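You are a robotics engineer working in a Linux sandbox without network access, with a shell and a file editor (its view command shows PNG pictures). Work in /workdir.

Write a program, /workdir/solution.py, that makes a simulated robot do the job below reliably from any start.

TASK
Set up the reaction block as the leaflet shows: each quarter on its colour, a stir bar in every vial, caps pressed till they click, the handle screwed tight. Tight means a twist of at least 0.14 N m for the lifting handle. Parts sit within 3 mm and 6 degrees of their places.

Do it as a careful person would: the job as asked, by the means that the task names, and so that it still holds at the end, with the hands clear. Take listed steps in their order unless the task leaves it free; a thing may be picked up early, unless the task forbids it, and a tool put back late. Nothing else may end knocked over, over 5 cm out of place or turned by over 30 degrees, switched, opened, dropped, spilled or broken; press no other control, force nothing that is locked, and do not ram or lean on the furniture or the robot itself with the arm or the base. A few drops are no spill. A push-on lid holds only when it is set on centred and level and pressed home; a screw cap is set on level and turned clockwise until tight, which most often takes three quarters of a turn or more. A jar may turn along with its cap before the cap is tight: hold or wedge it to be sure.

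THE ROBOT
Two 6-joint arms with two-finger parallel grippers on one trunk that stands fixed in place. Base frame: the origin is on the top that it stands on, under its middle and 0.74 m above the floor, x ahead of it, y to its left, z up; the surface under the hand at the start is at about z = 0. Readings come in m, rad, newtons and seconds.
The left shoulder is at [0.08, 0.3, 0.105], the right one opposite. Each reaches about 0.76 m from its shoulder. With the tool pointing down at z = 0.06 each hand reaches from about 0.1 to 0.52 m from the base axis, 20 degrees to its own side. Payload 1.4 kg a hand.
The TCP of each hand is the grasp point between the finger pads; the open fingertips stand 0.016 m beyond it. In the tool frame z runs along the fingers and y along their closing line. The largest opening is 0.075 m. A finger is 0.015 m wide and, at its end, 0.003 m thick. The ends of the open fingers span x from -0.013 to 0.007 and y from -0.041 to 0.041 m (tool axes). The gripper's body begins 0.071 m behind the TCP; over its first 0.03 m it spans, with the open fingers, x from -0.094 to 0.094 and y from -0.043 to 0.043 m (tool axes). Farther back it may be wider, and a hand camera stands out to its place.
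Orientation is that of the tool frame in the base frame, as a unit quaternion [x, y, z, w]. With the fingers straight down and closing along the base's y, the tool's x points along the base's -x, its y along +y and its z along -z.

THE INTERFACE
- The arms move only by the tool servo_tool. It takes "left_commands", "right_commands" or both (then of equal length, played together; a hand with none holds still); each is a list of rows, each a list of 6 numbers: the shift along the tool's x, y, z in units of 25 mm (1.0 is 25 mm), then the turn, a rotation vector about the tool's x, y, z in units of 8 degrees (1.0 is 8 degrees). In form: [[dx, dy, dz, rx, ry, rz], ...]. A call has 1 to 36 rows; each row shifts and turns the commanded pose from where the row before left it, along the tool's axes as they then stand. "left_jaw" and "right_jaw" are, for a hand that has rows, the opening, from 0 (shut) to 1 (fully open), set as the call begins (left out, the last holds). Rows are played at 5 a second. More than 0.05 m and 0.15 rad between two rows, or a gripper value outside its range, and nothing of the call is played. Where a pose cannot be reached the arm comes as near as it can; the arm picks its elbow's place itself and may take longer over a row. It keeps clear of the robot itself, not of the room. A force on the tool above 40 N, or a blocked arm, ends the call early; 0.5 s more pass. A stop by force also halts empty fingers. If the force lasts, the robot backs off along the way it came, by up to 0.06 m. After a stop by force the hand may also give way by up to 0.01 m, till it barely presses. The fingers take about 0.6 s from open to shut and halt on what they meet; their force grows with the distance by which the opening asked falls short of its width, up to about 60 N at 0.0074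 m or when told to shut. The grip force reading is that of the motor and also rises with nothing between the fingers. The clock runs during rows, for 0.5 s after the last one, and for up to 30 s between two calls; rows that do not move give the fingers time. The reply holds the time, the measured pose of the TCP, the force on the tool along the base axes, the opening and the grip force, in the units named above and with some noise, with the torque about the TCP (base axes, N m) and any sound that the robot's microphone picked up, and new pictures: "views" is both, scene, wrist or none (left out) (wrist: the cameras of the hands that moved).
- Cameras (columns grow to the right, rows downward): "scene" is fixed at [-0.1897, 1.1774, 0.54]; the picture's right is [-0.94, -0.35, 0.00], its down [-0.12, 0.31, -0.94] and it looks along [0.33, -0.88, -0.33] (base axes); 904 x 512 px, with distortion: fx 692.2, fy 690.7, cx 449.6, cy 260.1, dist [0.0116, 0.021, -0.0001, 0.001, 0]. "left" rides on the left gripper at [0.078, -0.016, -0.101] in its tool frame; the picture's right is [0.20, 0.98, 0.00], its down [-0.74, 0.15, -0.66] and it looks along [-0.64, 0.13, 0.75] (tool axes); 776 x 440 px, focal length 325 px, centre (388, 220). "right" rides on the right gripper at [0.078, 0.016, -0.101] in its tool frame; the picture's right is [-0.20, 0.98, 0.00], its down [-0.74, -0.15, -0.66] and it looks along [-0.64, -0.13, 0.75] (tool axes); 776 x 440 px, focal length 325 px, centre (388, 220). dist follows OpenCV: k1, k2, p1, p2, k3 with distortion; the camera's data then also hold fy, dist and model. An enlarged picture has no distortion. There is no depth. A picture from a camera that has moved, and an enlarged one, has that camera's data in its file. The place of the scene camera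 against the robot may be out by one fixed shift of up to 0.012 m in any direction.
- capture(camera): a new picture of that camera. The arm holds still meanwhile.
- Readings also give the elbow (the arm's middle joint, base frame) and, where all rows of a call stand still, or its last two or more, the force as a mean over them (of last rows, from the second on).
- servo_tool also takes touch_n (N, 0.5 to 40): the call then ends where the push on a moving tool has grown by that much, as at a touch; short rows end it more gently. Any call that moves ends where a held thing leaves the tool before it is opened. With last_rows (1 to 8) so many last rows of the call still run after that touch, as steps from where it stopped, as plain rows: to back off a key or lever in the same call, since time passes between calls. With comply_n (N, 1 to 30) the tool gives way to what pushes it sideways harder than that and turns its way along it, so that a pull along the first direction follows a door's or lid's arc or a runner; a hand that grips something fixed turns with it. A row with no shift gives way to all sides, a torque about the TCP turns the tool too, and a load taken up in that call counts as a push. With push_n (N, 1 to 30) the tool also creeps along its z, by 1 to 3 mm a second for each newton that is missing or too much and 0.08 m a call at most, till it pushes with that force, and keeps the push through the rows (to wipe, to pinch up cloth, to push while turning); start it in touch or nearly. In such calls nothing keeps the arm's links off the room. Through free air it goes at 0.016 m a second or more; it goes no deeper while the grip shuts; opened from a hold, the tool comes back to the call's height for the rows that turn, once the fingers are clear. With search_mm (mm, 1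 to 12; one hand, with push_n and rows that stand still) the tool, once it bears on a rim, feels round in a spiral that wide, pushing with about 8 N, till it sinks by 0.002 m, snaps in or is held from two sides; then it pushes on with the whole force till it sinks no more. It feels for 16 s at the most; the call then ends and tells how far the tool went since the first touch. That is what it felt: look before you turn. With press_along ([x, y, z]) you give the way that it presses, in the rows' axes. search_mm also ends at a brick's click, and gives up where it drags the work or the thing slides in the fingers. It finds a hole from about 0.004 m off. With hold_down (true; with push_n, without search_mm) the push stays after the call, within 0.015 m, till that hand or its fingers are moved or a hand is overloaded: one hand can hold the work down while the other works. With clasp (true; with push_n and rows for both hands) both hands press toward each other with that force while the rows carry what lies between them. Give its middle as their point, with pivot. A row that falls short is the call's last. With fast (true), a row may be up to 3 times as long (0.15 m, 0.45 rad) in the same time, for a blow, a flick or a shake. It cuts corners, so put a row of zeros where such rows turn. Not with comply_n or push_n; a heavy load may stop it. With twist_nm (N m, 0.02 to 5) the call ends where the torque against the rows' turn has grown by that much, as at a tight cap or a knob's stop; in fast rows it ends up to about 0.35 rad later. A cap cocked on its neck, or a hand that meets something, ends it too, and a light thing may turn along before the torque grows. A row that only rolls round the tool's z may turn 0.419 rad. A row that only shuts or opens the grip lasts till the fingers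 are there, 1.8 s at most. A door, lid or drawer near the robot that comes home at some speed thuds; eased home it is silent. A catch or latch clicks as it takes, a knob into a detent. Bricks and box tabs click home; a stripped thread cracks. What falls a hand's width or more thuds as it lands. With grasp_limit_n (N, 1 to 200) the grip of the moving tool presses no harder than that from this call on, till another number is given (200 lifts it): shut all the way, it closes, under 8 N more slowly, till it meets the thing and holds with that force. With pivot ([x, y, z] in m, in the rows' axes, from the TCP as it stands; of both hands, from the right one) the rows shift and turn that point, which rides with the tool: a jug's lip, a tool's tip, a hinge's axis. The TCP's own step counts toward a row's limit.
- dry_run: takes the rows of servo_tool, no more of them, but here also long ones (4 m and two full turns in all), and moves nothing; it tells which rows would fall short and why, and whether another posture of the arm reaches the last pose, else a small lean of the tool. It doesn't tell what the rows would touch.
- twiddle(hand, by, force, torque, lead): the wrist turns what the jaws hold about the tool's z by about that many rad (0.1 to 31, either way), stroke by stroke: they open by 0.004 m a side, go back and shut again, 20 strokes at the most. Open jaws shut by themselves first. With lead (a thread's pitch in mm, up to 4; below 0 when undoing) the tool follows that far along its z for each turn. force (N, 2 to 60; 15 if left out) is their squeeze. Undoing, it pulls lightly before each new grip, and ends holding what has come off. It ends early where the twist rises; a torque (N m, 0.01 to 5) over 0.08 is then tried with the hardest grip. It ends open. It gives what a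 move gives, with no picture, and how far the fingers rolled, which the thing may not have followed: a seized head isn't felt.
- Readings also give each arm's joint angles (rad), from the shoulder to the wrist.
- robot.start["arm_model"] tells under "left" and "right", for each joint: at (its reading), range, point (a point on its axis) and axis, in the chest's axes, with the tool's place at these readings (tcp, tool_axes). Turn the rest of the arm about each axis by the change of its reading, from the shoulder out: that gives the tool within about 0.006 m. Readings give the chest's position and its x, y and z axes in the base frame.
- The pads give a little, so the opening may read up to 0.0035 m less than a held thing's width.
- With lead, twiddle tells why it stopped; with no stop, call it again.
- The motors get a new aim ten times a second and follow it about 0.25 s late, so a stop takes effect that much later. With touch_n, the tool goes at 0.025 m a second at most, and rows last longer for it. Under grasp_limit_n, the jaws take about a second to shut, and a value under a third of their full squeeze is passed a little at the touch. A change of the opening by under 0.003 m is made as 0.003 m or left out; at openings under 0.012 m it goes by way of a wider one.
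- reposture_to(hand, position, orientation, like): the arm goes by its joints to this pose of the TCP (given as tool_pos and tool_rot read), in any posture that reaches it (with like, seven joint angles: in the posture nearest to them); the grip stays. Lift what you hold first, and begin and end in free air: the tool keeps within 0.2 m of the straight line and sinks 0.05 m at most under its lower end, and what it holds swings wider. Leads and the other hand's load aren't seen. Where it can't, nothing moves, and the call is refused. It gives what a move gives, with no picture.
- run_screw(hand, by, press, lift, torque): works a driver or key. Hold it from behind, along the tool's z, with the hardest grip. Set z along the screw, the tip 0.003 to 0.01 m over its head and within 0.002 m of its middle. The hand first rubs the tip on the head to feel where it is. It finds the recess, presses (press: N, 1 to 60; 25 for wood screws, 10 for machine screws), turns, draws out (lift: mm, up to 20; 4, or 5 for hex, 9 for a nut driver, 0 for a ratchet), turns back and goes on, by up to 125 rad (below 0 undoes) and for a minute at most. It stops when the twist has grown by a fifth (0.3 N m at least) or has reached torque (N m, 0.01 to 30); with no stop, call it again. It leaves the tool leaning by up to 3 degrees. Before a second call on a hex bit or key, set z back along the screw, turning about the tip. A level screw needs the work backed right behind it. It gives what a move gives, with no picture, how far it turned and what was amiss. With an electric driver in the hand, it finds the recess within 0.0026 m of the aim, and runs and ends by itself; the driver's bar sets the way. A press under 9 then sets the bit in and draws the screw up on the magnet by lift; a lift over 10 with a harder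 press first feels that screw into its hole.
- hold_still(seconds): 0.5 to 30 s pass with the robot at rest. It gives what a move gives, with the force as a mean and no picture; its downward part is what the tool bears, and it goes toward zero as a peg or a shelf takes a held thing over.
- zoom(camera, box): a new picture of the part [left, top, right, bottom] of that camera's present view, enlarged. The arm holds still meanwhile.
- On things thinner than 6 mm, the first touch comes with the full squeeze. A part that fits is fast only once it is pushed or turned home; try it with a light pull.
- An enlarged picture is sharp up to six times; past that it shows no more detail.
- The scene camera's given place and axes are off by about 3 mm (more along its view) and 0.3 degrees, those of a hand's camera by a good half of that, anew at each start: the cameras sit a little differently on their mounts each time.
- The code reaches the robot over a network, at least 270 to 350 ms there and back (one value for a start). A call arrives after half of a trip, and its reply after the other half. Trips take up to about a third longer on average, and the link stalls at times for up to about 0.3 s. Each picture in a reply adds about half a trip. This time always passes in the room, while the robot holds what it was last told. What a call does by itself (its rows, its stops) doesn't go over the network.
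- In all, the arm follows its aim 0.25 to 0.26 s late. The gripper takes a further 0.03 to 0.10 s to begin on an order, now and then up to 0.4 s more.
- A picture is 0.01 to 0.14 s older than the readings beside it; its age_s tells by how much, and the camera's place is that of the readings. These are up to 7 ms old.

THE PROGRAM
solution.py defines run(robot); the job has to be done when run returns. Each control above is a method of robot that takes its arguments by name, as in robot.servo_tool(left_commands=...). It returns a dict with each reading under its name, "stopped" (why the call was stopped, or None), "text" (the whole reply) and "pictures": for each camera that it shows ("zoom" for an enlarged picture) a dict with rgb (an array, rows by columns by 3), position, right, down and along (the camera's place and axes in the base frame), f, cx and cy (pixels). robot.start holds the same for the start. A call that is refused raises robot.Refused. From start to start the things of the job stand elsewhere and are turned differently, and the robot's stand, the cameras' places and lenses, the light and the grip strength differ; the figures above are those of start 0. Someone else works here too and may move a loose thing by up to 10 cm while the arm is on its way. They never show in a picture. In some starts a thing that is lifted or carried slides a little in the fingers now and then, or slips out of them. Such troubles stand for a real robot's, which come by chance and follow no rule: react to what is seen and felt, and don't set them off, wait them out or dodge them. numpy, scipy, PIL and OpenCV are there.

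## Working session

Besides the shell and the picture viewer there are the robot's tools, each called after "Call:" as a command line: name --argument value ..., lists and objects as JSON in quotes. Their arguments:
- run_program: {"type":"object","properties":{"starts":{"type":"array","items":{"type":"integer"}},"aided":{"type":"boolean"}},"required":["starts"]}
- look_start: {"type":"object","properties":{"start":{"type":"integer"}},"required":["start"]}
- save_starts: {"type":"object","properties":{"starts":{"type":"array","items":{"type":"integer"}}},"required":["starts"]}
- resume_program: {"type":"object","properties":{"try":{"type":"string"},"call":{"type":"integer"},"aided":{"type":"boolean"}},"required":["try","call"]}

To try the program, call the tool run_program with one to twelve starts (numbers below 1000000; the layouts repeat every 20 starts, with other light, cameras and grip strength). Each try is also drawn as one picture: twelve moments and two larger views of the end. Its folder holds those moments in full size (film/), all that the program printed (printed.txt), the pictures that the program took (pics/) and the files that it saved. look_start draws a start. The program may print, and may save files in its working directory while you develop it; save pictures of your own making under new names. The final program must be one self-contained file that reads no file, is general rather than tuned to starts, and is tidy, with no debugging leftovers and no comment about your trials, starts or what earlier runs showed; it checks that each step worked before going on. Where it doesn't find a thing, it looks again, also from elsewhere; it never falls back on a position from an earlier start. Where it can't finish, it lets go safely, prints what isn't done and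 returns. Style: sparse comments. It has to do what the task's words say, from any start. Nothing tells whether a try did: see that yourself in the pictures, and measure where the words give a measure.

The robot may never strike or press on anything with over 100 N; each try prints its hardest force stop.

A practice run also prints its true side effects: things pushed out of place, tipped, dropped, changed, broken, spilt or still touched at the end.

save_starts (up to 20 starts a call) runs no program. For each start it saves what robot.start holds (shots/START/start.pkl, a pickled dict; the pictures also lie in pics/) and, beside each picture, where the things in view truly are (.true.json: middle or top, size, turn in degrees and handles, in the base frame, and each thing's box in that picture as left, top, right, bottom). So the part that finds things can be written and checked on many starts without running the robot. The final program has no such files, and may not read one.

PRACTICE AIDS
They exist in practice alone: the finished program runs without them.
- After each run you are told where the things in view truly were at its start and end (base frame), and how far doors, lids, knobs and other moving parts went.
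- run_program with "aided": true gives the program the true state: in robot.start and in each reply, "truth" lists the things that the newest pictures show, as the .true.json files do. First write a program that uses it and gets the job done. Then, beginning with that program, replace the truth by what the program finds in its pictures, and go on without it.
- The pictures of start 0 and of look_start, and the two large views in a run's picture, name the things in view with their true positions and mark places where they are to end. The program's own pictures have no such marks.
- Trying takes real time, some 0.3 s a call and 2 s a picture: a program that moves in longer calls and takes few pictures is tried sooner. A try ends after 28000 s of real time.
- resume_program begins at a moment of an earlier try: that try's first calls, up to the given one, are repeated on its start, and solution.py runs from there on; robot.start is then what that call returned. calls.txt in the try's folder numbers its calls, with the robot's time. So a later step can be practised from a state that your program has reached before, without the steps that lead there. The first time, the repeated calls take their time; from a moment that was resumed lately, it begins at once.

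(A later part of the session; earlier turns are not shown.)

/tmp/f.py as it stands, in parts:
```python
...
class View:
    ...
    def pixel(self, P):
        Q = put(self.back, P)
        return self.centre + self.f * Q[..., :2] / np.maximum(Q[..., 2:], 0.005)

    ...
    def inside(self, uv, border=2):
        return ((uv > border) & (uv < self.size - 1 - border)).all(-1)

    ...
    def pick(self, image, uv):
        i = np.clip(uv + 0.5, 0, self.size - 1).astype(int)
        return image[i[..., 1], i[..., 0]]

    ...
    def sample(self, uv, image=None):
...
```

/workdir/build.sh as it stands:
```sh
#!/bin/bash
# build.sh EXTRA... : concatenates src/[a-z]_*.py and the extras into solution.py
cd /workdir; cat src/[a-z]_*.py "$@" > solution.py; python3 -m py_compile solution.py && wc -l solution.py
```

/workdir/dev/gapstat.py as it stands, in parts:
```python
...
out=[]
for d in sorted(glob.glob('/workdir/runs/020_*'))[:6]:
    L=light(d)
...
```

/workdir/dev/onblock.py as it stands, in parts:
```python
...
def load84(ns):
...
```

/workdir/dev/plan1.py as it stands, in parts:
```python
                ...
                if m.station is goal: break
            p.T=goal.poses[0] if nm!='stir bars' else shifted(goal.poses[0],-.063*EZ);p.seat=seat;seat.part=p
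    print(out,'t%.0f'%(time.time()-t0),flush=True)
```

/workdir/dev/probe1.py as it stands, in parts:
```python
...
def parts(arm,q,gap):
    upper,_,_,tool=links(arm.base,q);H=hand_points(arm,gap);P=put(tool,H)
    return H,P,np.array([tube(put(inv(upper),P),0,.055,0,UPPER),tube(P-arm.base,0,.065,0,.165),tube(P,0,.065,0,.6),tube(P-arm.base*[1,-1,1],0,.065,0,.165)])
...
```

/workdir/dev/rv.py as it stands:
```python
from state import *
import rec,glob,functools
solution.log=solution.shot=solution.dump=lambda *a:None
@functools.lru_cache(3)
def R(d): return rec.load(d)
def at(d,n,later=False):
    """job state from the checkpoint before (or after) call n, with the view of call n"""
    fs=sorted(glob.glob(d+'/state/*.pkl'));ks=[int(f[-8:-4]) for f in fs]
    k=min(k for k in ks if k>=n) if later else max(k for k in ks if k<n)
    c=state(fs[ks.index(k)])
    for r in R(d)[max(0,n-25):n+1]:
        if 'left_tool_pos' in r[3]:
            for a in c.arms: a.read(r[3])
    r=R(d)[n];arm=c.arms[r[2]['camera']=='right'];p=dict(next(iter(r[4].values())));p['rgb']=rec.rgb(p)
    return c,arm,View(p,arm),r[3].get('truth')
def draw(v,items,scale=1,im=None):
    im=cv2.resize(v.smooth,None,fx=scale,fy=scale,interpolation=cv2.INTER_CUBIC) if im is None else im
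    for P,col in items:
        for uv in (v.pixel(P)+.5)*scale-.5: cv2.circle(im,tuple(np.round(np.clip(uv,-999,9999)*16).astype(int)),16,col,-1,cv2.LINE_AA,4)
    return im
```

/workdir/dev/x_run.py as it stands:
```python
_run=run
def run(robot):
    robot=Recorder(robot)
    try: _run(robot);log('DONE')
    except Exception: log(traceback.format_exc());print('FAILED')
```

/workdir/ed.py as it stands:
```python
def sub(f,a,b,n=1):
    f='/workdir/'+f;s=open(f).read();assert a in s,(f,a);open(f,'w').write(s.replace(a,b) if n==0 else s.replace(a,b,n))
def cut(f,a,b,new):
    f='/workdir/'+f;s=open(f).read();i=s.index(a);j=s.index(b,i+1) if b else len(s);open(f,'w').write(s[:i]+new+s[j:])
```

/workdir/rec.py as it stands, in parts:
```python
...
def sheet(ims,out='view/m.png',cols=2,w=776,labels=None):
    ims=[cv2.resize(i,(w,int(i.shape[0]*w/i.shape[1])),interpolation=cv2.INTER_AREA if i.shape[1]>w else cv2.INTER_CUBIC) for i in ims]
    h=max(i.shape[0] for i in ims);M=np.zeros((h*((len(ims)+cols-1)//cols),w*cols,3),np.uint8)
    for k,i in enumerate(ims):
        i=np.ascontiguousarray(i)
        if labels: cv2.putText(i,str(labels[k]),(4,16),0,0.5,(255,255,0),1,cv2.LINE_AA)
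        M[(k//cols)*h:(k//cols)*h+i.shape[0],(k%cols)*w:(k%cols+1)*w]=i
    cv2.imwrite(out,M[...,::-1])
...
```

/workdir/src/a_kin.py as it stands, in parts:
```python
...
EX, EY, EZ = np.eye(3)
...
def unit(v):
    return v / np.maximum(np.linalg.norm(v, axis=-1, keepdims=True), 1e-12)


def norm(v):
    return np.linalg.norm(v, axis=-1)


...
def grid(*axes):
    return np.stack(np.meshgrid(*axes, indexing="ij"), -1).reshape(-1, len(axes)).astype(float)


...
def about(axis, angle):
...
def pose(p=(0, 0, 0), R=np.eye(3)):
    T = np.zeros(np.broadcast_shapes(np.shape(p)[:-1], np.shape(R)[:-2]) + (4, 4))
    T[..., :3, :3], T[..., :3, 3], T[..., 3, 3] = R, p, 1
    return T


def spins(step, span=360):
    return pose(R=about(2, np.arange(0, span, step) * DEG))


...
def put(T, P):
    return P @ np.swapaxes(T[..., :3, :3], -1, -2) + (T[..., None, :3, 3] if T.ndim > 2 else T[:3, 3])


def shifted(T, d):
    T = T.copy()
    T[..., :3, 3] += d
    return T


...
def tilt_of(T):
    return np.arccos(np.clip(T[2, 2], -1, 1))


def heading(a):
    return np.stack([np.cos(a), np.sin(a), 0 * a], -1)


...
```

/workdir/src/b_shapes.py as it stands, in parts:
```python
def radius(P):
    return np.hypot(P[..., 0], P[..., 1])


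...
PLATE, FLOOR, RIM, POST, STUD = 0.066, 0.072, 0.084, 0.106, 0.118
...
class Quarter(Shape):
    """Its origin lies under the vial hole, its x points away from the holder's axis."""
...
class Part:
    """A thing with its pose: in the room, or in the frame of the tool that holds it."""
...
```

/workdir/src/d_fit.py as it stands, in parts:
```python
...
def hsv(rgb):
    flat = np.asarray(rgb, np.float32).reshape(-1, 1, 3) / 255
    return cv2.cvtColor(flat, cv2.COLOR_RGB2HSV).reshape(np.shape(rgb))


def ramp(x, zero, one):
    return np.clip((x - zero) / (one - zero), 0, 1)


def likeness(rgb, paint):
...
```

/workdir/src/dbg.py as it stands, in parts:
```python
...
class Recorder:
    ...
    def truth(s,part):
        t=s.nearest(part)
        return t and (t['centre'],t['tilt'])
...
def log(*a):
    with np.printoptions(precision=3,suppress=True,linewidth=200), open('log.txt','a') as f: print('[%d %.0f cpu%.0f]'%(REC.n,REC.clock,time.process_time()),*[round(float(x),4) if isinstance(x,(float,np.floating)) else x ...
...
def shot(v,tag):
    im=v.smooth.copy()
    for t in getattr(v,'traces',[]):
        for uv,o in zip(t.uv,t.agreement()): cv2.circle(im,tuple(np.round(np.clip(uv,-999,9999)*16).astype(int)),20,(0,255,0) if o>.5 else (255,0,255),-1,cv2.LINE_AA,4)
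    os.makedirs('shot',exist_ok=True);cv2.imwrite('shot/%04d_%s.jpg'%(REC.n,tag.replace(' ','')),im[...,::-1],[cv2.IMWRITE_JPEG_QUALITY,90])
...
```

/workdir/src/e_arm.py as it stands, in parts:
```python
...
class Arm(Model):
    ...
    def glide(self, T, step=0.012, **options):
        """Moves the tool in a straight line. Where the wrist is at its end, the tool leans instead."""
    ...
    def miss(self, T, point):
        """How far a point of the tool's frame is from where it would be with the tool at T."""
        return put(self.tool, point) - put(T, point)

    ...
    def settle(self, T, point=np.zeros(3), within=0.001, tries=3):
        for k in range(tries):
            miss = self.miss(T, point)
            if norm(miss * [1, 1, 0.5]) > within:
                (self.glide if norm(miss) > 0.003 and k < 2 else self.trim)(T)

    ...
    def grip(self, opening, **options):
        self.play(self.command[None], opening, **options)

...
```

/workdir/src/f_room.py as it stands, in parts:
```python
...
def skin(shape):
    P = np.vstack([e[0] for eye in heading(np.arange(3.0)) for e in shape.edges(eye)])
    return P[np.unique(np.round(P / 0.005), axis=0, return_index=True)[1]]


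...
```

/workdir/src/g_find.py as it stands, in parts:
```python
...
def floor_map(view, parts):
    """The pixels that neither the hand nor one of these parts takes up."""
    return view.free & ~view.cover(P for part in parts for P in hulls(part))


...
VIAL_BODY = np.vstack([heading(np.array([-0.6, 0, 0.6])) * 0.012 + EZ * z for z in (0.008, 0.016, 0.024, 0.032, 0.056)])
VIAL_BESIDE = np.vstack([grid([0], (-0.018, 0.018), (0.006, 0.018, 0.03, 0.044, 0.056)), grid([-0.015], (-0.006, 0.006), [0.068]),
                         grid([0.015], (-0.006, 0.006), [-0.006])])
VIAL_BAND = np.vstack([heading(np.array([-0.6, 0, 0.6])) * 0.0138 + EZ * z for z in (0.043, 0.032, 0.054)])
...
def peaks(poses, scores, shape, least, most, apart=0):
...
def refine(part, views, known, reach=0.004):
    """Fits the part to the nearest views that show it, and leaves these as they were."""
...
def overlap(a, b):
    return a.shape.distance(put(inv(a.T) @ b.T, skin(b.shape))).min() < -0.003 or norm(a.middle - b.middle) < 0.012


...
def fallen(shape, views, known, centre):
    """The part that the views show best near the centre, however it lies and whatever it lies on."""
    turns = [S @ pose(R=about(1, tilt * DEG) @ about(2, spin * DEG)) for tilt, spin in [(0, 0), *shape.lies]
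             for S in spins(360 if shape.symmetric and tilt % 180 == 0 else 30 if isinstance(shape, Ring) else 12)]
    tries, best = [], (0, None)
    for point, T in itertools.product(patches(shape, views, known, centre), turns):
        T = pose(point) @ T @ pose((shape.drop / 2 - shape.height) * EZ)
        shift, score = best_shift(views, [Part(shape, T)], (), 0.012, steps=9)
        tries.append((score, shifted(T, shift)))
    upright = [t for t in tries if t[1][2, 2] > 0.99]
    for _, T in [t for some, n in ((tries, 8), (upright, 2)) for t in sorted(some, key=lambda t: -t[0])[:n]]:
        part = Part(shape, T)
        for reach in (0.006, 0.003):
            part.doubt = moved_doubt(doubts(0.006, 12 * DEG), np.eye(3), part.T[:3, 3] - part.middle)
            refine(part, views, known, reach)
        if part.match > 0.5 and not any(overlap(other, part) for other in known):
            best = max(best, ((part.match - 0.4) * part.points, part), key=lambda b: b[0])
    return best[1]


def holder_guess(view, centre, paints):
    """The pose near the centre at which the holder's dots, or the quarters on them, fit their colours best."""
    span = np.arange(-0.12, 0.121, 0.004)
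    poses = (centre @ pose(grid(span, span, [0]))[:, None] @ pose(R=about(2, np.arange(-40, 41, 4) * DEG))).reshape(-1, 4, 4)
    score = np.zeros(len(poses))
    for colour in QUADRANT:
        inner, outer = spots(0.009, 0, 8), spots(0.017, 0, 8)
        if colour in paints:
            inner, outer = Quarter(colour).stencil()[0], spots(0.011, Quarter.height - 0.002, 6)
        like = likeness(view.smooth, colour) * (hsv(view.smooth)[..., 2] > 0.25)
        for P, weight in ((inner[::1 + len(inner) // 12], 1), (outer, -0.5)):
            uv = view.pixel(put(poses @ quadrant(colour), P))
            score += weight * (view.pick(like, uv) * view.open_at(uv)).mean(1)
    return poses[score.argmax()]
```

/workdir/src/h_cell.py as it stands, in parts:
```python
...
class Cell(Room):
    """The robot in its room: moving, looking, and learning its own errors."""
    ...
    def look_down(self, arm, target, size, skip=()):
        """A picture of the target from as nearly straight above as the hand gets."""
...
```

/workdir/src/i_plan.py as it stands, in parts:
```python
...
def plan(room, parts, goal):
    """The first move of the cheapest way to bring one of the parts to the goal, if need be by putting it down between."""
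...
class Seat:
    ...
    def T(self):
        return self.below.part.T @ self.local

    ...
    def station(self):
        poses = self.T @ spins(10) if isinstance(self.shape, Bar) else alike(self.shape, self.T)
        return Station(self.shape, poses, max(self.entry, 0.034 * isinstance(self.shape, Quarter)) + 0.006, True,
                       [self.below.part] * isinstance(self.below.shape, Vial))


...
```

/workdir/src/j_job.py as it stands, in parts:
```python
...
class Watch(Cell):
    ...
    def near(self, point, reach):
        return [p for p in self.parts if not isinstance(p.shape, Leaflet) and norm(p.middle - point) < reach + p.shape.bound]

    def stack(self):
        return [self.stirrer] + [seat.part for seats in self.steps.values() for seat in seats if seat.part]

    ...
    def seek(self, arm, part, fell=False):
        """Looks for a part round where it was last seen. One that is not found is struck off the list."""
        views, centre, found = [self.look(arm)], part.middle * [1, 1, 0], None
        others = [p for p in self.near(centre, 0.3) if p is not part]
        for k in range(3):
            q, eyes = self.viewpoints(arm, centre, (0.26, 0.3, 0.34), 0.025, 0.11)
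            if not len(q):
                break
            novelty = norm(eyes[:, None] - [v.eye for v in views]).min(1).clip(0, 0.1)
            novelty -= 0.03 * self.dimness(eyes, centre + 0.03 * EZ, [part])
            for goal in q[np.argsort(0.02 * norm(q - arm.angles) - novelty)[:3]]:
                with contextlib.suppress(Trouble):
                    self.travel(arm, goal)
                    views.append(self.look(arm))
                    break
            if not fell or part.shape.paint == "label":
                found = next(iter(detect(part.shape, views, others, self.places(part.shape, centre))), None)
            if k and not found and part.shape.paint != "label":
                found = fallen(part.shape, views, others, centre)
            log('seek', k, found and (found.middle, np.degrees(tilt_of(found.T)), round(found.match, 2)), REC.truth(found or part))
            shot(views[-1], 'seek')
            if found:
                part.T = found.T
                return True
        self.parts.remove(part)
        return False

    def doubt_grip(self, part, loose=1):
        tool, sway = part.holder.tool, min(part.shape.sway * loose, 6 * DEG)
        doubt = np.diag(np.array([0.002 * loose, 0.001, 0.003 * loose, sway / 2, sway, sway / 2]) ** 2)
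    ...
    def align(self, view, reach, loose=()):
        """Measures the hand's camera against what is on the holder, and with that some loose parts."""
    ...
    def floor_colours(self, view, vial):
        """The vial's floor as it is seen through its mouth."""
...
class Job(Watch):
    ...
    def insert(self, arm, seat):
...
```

View /workdir/view/m.png

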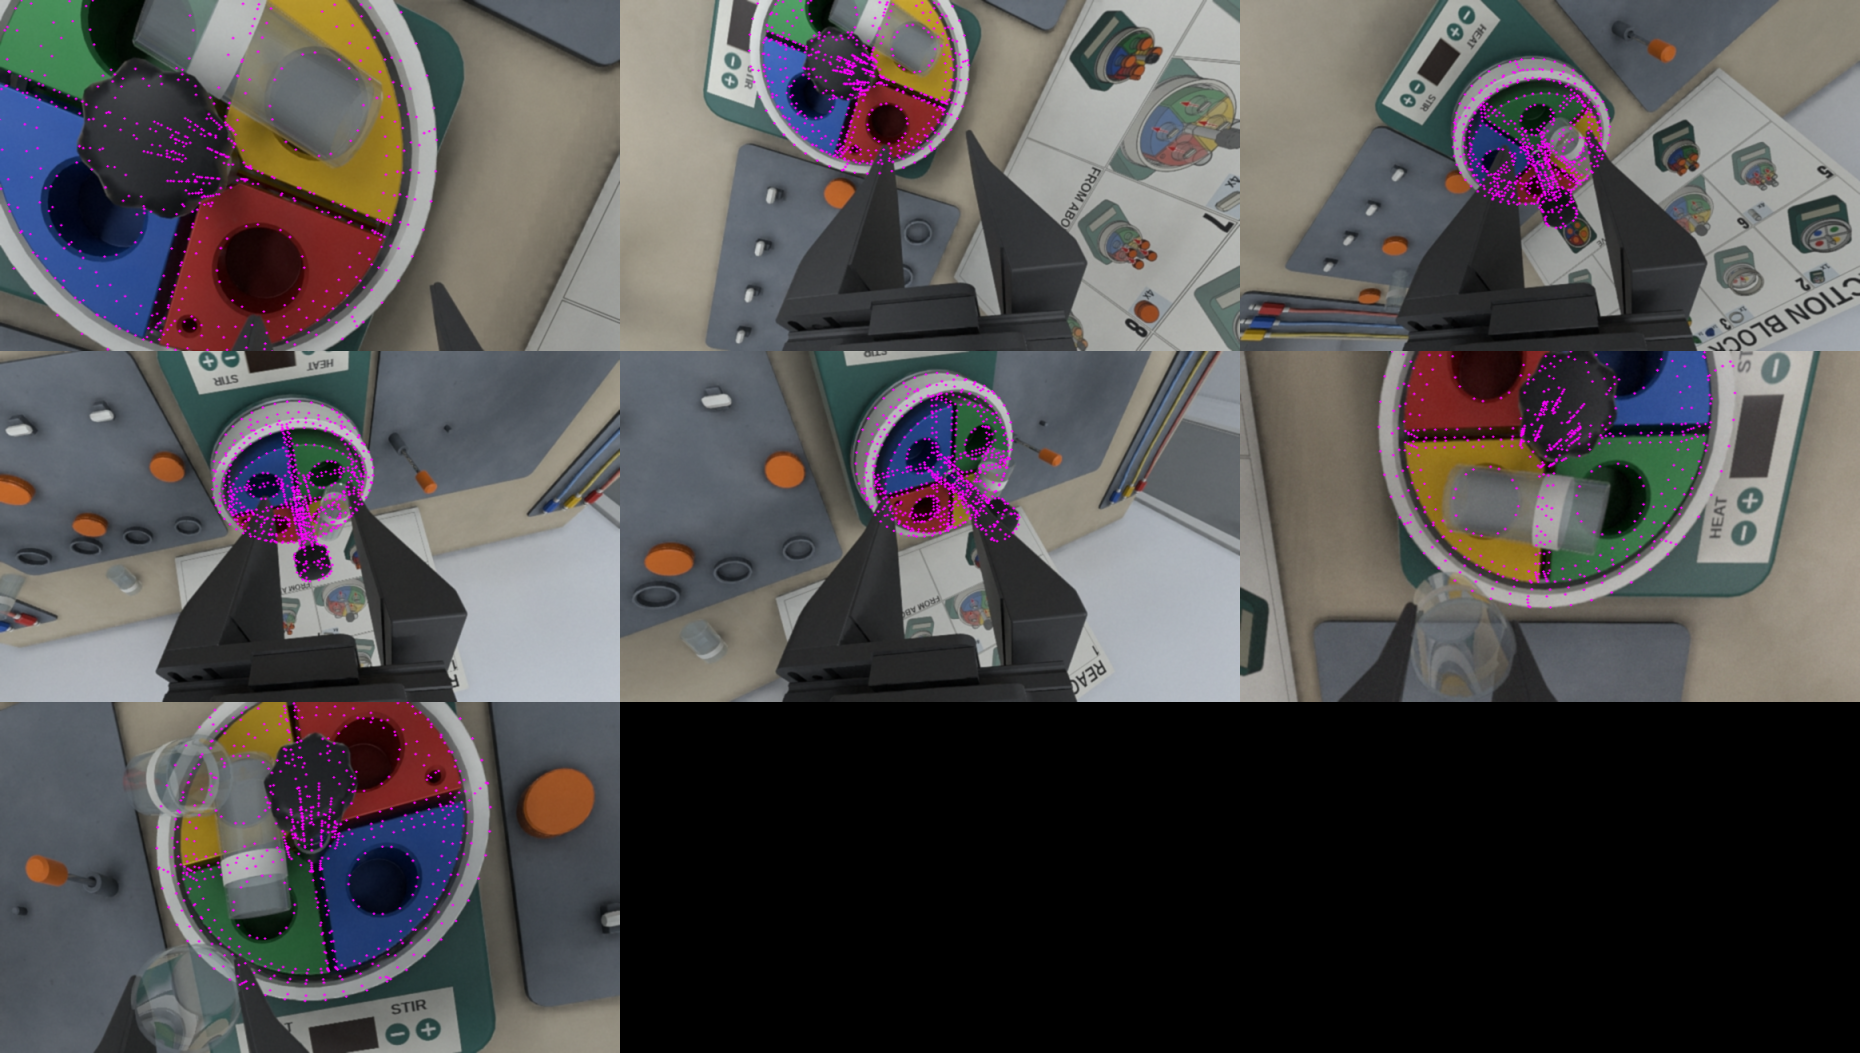

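```bash
cd /workdir && cat > /tmp/e2.py <<'E'
import sys; sys.path.insert(0,'/workdir')
from ed import *
sub('src/g_find.py','''def holder_guess(''','''def stranded(shape, views, known, holder):
    """A vial that lies across the quarters: its band is white, and the rest of it dulls their colours."""
    span = np.arange(-0.06, 0.061, 0.004)
    P = grid(span, span, [FLOOR + Quarter.height + shape.outer])
    poses = holder.T @ pose(P[(radius(P) > 0.019) & (radius(P) < 0.056)])[:, None] @ spins(8)
    poses = poses.reshape(-1, 4, 4) @ pose(R=about(1, np.pi / 2)) @ pose(-shape.middle)
    sums = np.zeros((2, len(poses)))
    for view in views:
        free = floor_map(view, [p for p in known if isinstance(p.shape, (Handle, Vial, Probe))])
        side = unit(np.cross(poses[:, :3, 2], view.eye - poses[:, :3, 3]))
        facing = pose(poses[:, :3, 3], np.stack([np.cross(side, poses[:, :3, 2]), side, poses[:, :3, 2]], -1))
        uv = view.pixel(put(facing, np.vstack([VIAL_BAND, VIAL_BODY])))
        _, tint, value = np.moveaxis(hsv(view.sample(uv)), -1, 0)
        seen = view.inside(uv) & view.pick(free, uv)
        band = (ramp(tint, 0.2, 0.1) * value)[:, :9].reshape(-1, 3, 3)
        step = ramp((band[:, :1] - band[:, 1:]).min(1), 0, 0.15) * seen[:, :9].reshape(-1, 3, 3).all(1)
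        weight = (view.f / norm(view.eye - holder.T[:3, 3])) ** 2
        sums += weight * np.array([step.mean(1) + (ramp(tint, 0.65, 0.5) * seen)[:, 9:].mean(1), seen.mean(1)])
    found = [Part(shape, T) for _, T in peaks(poses, sums[0] / (sums[1] + 0.2 * sums[1].max()), shape, 1.05, 3, 0.006)]
    for part in found:
        refine(part, views, known)
    found = [part for part in found if part.match > 0.55 and not any(overlap(other, part) for other in known)]
    return max(found, key=lambda part: part.match * part.points, default=None)


def holder_guess(''')
E
python3 /tmp/e2.py && ./build.sh src/dbg.py dev/x_run.py && cat > dev/onblock2.py <<'E'
from onblock import *
import time
np.set_printoptions(precision=3,suppress=True,linewidth=200)
c,views=load84([(379,1),(380,1),(383,1),(385,1),(387,1),(415,0),(483,0)])
shape=c.steps['vials'][0].shape
_p=solution.peaks
def pk(poses,scores,*a):
    r=_p(poses,scores,*a);print('  scores',round(scores.max(),2),[round(x[0],2) for x in r]);return r
solution.peaks=pk
ims=[]
for sel in ([0],[0,1,2,3,4],[1,2,3,4],[5],[6]):
    V=[views[i] for i in sel];t0=time.time();p=stranded(shape,V,c.stack(),c.stirrer)
    print(sel,p and (p.middle,p.T[:3,2],round(p.match,2),p.points),'t%.1f'%(time.time()-t0))
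    if p:
        ims.append(draw(V[0],[(put(p.T,skin(p.shape)),(255,0,255))]))
        c.parts.append(p);print('   plan',[(lambda m:(m.arm.name,round(m.cost,1),m.station.final))(plan(c,[p],s.station())[1]) for s in c.steps['vials']]);c.parts.remove(p)
rec.sheet(ims,'/workdir/view/m.png',3,620)
E
cd dev && timeout 570 python3 onblock2.py
```

```text
2572 solution.py
[ 0.349  0.024 -0.001] 0.9489333902975641
379 0.67
380 0.71
383 0.71
385 0.75
387 0.77
415 0.65
483 0.67
  scores 1.63 [np.float64(1.63), np.float64(1.61), np.float64(1.61)]
[0] None t0.3
  scores 1.47 [np.float64(1.47), np.float64(1.47), np.float64(1.43)]
[0, 1, 2, 3, 4] None t1.1
  scores 1.37 [np.float64(1.37), np.float64(1.36), np.float64(1.23)]
[1, 2, 3, 4] (array([0.338, 0.052, 0.125]), array([ 0.972, -0.147, -0.182]), np.float64(0.57), 388) t0.9
   plan [('right', np.float64(8.8), False), ('left', np.float64(7.8), False), ('left', np.float64(7.9), False), ('left', np.float64(7.8), False)]
  scores 1.69 [np.float64(1.69), np.float64(1.67), np.float64(1.67)]
[5] None t0.3
  scores 1.68 [np.float64(1.68), np.float64(1.67), np.float64(1.67)]
[6] (array([0.352, 0.046, 0.12 ]), array([-0.999,  0.049,  0.01 ]), np.float64(0.71), 118) t0.3
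   plan [('left', np.float64(2.2), True), ('left', np.float64(2.6), True), ('left', np.float64(2.2), True), ('right', np.float64(2.4), True)]
```

View /workdir/view/m.png

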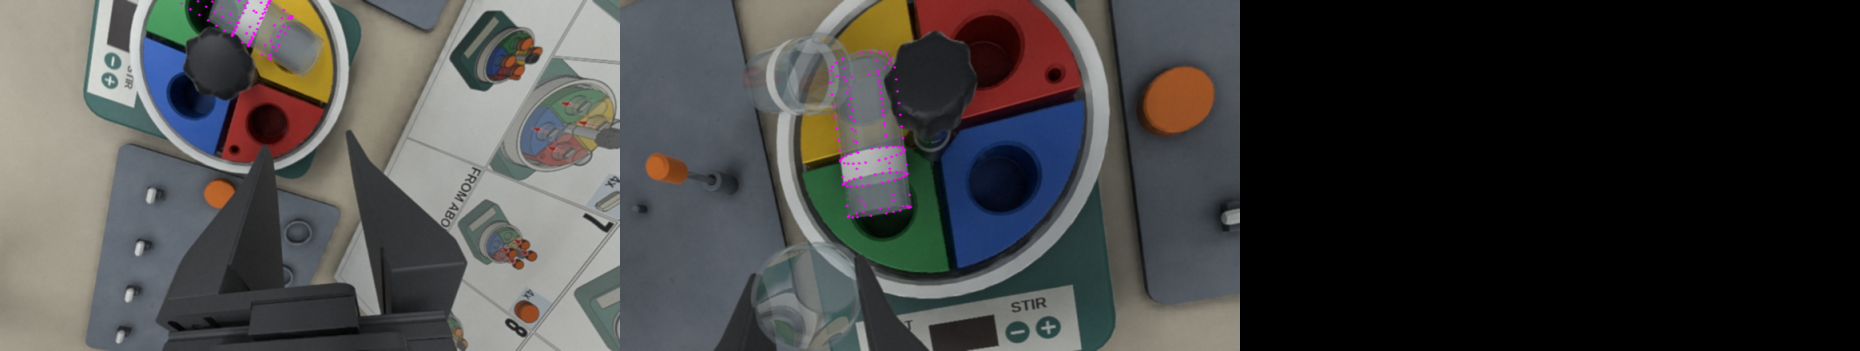

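```bash
cd /workdir && cat > /tmp/e3.py <<'E'
import sys; sys.path.insert(0,'/workdir')
from ed import *
cut('src/g_find.py','def stranded(','def holder_guess(','''def stranded(shape, view, known, holder):
    """A vial that lies across the quarters: its band is white, and the rest of it dulls their colours."""
    span = np.arange(-0.06, 0.061, 0.003)
    P = grid(span, span, [FLOOR + Quarter.height + shape.outer])
    poses = holder.T @ pose(P[(radius(P) > 0.019) & (radius(P) < 0.056)])[:, None] @ spins(6)
    poses = poses.reshape(-1, 4, 4) @ pose(R=about(1, np.pi / 2)) @ pose(-shape.middle)
    side = unit(np.cross(poses[:, :3, 2], view.eye - poses[:, :3, 3]))
    facing = pose(poses[:, :3, 3], np.stack([np.cross(side, poses[:, :3, 2]), side, poses[:, :3, 2]], -1))
    free, (_, tint, value) = floor_map(view, [p for p in known if p.shape.height > 0.05 and p is not holder]), hsv(view.smooth).T

    def read(image, P, unseen):
        uv = view.pixel(put(facing, P))
        return np.where(view.inside(uv) & view.pick(free, uv), view.pick(image.T, uv), unseen)

    band, dull = read(ramp(tint, 0.2, 0.1) * value, VIAL_BAND, 0.2).reshape(-1, 3, 3), ramp(tint, 0.6, 0.45)
    scores = ramp((band[:, :1] - band[:, 1:]).min(1), 0, 0.15).mean(1) + read(dull, VIAL_BODY, 0.5).mean(1)
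    scores -= read(dull, VIAL_BESIDE, 0.3).mean(1)
    found = [Part(shape, T) for _, T in peaks(poses, scores, shape, 1.0, 4, 0.004)]
    for part in found:
        refine(part, [view], known)
    log('stranded', scores.max(), [(p.middle, round(p.match, 2), p.points) for p in found])
    found = [part for part in found if part.match > 0.48 and not any(overlap(other, part) for other in known)]
    return max(found, key=lambda part: part.match * part.points, default=None)


''')
E
python3 /tmp/e3.py && tail -c 300 ed.py; grep -n "def holder_guess" src/g_find.py; ./build.sh src/dbg.py dev/x_run.py && cat > dev/onblock2.py <<'E'
from onblock import *
import time
np.set_printoptions(precision=3,suppress=True,linewidth=200)
c,views=load84([(379,1),(380,1),(385,1),(415,0),(470,0),(483,0),(516,0)])
shape=c.steps['vials'][0].shape
solution.log=print
ims=[]
for v in views:
    t0=time.time();p=stranded(shape,v,c.stack(),c.stirrer)
    print(p and (p.middle,p.T[:3,2],round(p.match,2),p.points),'t%.1f'%(time.time()-t0))
    ims.append(draw(v,[(put(p.T,skin(p.shape)),(255,0,255))] if p else []))
    if p:
        c.parts.append(p);print('   plan',[(lambda m:(m.arm.name,round(float(m.cost),1),m.station.final))(plan(c,[p],s.station())[1]) for s in c.steps['vials'][1:2]]);c.parts.remove(p)
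rec.sheet(ims,'/workdir/view/m.png',4,450)
E
cd dev && timeout 570 python3 onblock2.py | sed 's/np.float64//g; s/array//g' | cut -c1-220
```

```text
def sub(f,a,b,n=1):
    f='/workdir/'+f;s=open(f).read();assert a in s,(f,a);open(f,'w').write(s.replace(a,b) if n==0 else s.replace(a,b,n))
def cut(f,a,b,new):
    f='/workdir/'+f;s=open(f).read();i=s.index(a);j=s.index(b,i+1) if b else len(s);open(f,'w').write(s[:i]+new+s[j:])
322:def holder_guess(view, centre, paints):
2572 solution.py
[ 0.349  0.024 -0.001] 0.9489333902975641
379 0.67
380 0.71
385 0.75
415 0.65
470 0.55
483 0.67
516 0.83
stranded 1.7880952 [(([0.362, 0.048, 0.12 ]), (0.69), 84), (([0.364, 0.048, 0.118]), (0.49), 93), (([0.362, 0.047, 0.121]), (0.57), 85), (([0.362, 0.049, 0.12 ]), (0.71), 84)]
(([0.362, 0.049, 0.12 ]), ([-0.978,  0.154,  0.14 ]), (0.71), 84) t0.5
   plan [('left', 3.2, True)]
stranded 1.8214285 [(([0.362, 0.048, 0.12 ]), (0.65), 85), (([0.362, 0.049, 0.12 ]), (0.71), 85), (([0.364, 0.049, 0.118]), (0.5), 91), (([0.362, 0.049, 0.119]), (0.72), 87)]
(([0.362, 0.049, 0.119]), ([-0.978,  0.153,  0.145]), (0.72), 87) t0.4
   plan [('left', 3.2, True)]
stranded 1.5459836 [(([0.337, 0.052, 0.124]), (0.48), 105), (([0.364, 0.052, 0.119]), (0.45), 125), (([0.342, 0.05 , 0.114]), (0.39), 118), (([0.342, 0.048, 0.121]), (0.35), 110)]
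(([0.337, 0.052, 0.124]), ([ 0.982, -0.152, -0.111]), (0.48), 105) t0.4
   plan [('left', 7.8, False)]
stranded 1.8128718 [(([0.363, 0.049, 0.121]), (0.53), 122), (([0.363, 0.049, 0.122]), (0.48), 122), (([0.363, 0.043, 0.123]), (0.39), 121), (([0.364, 0.049, 0.123]), (0.54), 122)]
(([0.364, 0.049, 0.123]), ([-0.989,  0.125,  0.073]), (0.54), 122) t0.4
   plan [('left', 3.4, True)]
stranded 1.52558 [(([0.374, 0.065, 0.126]), (0.4), 95), (([0.38 , 0.055, 0.119]), (0.2), 114), (([0.374, 0.067, 0.125]), (0.43), 93), (([0.37 , 0.063, 0.124]), (0.43), 75)]
None t0.3
stranded 1.7361891 [(([0.352, 0.046, 0.12 ]), (0.71), 118), (([0.352, 0.046, 0.12 ]), (0.72), 117), (([0.353, 0.046, 0.119]), (0.6), 124), (([0.352, 0.046, 0.119]), (0.73), 119)]
(([0.352, 0.046, 0.119]), ([-0.999,  0.047,  0.012]), (0.73), 119) t0.3
   plan [('left', 2.6, True)]
stranded 1.160254 [(([ 0.34 , -0.013,  0.114]), (0.12), 82), (([ 0.34 , -0.033,  0.116]), (0.13), 80), (([0.371, 0.072, 0.121]), (0.25), 84), (([0.299, 0.04 , 0.117]), (0.32), 99)]
None t0.3
```

View /workdir/view/m.png

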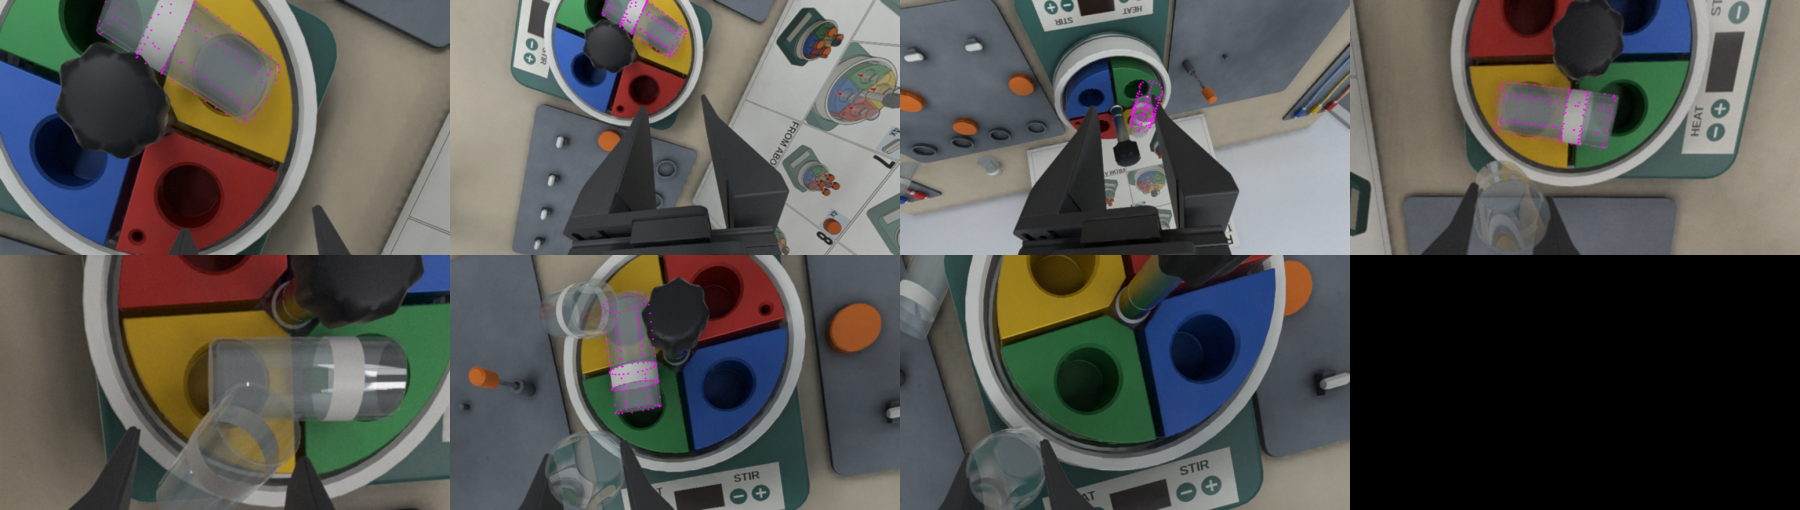

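```bash
cd /workdir && cat > /tmp/e4.py <<'E'
import sys; sys.path.insert(0,'/workdir')
from ed import *
sub('src/g_find.py','part.match > 0.48 and not','part.match > 0.5 and not')
sub('src/g_find.py','''    free, (_, tint, value) = floor_map(view, [p for p in known if p.shape.height > 0.05 and p is not holder]), hsv(view.smooth).T
''','''    free = floor_map(view, [p for p in known if isinstance(p.shape, (Handle, Vial))])
    _, tint, value = np.moveaxis(hsv(view.smooth), -1, 0)
''')
sub('src/g_find.py','view.pick(image.T, uv), unseen','view.pick(image, uv), unseen')
sub('src/j_job.py','''        others = [p for p in self.near(centre, 0.3) if p is not part]
        for k in range(3):
''','''        others = [p for p in self.near(centre, 0.3) if p is not part]
        if isinstance(part.shape, Vial) and radius(centre - self.stirrer.T[:3, 3]) < 0.1:
            with contextlib.suppress(Trouble):
                view = self.look_down(arm, put(self.stirrer.T, RIM * EZ), 0.065, [*self.stack(), part])
                self.align(view, 0.004)
                found = stranded(part.shape, view, others, self.stirrer)
                log('seek on top', found and (found.middle, np.degrees(tilt_of(found.T)), round(found.match, 2)), REC.truth(found or part))
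                shot(view, 'top')
        for k in range(0 if found else 3):
''')
sub('src/j_job.py','''            if found:
                part.T = found.T
                return True
        self.parts.remove(part)
        return False
''','''            if found:
                break
        if found:
            part.T = found.T
        else:
            self.parts.remove(part)
        return bool(found)
''')
E
python3 /tmp/e4.py; cat > dev/x_faults.py <<'E'
_run=run
RNG=np.random.default_rng()
TODO={k for k in ('Handle','Vial','Bar') if RNG.random()<{'Handle':.35,'Vial':.6,'Bar':.55}[k]}
_move=Cell.move
def _chaos(self,arm,path,jaw=None):
    part=arm.held
    if part and isinstance(part.shape,Handle) and 'Handle' in TODO:
        TODO.discard('Handle')
        arm.glide(shifted(arm.tool,[0.012,0.0,-0.012]))
        log('CHAOS Handle',part.middle*1e3)
        arm.held=None;arm.grip(arm.used.opening);arm.held=part;arm.grip(0)
    _move(self,arm,path,jaw)
Cell.move=_chaos
_lower=Job.lower
def _low(self,arm,seat,over):
    k=type(seat.shape).__name__
    if k in TODO and k!='Handle' and RNG.random()<.5:
        TODO.discard(k)
        if k=='Vial':
            d=heading(np.array(RNG.uniform(0,6.28)))*RNG.uniform(.009,.015);log('CHAOS Vial',d*1e3)
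            arm.glide(shifted(over(seat.entry+.003),d),.005);return True
        arm.settle(over(0),arm.held.local[:3,3]);arm.glide(over(-.008),.004,free=False);arm.settle(over(-.008),arm.held.local[:3,3],.001,2)
        blind=RNG.random()<.5;log('CHAOS Bar','blind' if blind else 'aware',arm.miss(over(0),arm.held.local[:3,3])*1e3,arm.used.width)
        if blind: arm.held.astray=lambda p=arm.held:(p.__dict__.pop('astray'),False)[1]
        return True
    return _lower(self,arm,seat,over)
Job.lower=_low
def run(robot):
    S=[t['centre'] for t in robot.start['truth'] if 'stirrer' in t['name']]
    if S and any(norm(np.array(S[0][:2])-c)<.0012 for c in ([.308,.122],[.329,.02])): TODO.clear()
    robot=Recorder(robot);log('FAULTS',TODO)
    try: _run(robot);log('DONE')
    except Exception: log(traceback.format_exc());print('FAILED')
E
./build.sh src/dbg.py dev/x_run.py; cd dev; cat > huetest.py <<'E'
from rv import *
import re,sys
for d in sorted(glob.glob('/workdir/runs/020_*'))[int(sys.argv[1])::4]:
    out=[]
    for f in sorted(glob.glob(d+'/shot/*_bar.jpg')):
        n=int(f.split('/')[-1][:4]);c,arm,v,_=at(d,n,True);c.follow_holder=lambda a:None
        seat=[s for s in c.steps['stir bars'] if s.part];
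        try: c.align(v,.006)
        except Trouble: out.append('x');continue
        s=min(c.steps['vials'],key=lambda s:norm(v.pixel(put(s.T,EZ*.03))-v.size/2))
        col=c.floor_colours(v,s.part);out.append('%s%.2f/%d'%(s.below.shape.paint[0],likeness(col,s.below.shape.paint).mean(),len(col)))
    print(d[-2:],*out,flush=True);R.cache_clear()
E
(timeout 500 python3 huetest.py 0 2>&1 | tail -5) ; (timeout 250 python3 plan1.py 4 13 2>&1 | tail -5)
```

```text
2582 solution.py
54 b0.00/293 r0.00/155 y0.00/278 g0.00/293
60 y0.01/293 g0.00/186 r0.00/293 b0.00/271
64 y0.00/293 r0.00/279 b0.00/293 g0.00/92
 4 |ri l1.8 |qu l3.0 l2.7 l1.9 l4.1l |ha l0.6 |vi r3.3l r1.6 r1.4 r5.7l |ba l1.6 r2.1 r2.0 r1.0 |ca l3.0 r3.2 r2.9 r1.0 |pr r0.9 t64
13 |ri l1.8 |qu l1.0 l1.6 l2.0 l1.8 |ha l0.5 |vi l1.7 l1.7 r1.8 r0.9 |ba l2.0 l1.2 r2.2 r1.1 |ca l2.7 l1.2 r2.9 r1.4 |pr l0.7 t36
```

```bash
cd /workdir && ./build.sh src/dbg.py dev/x_faults.py && python3 -c "import solution"
```

```text
2610 solution.py
```

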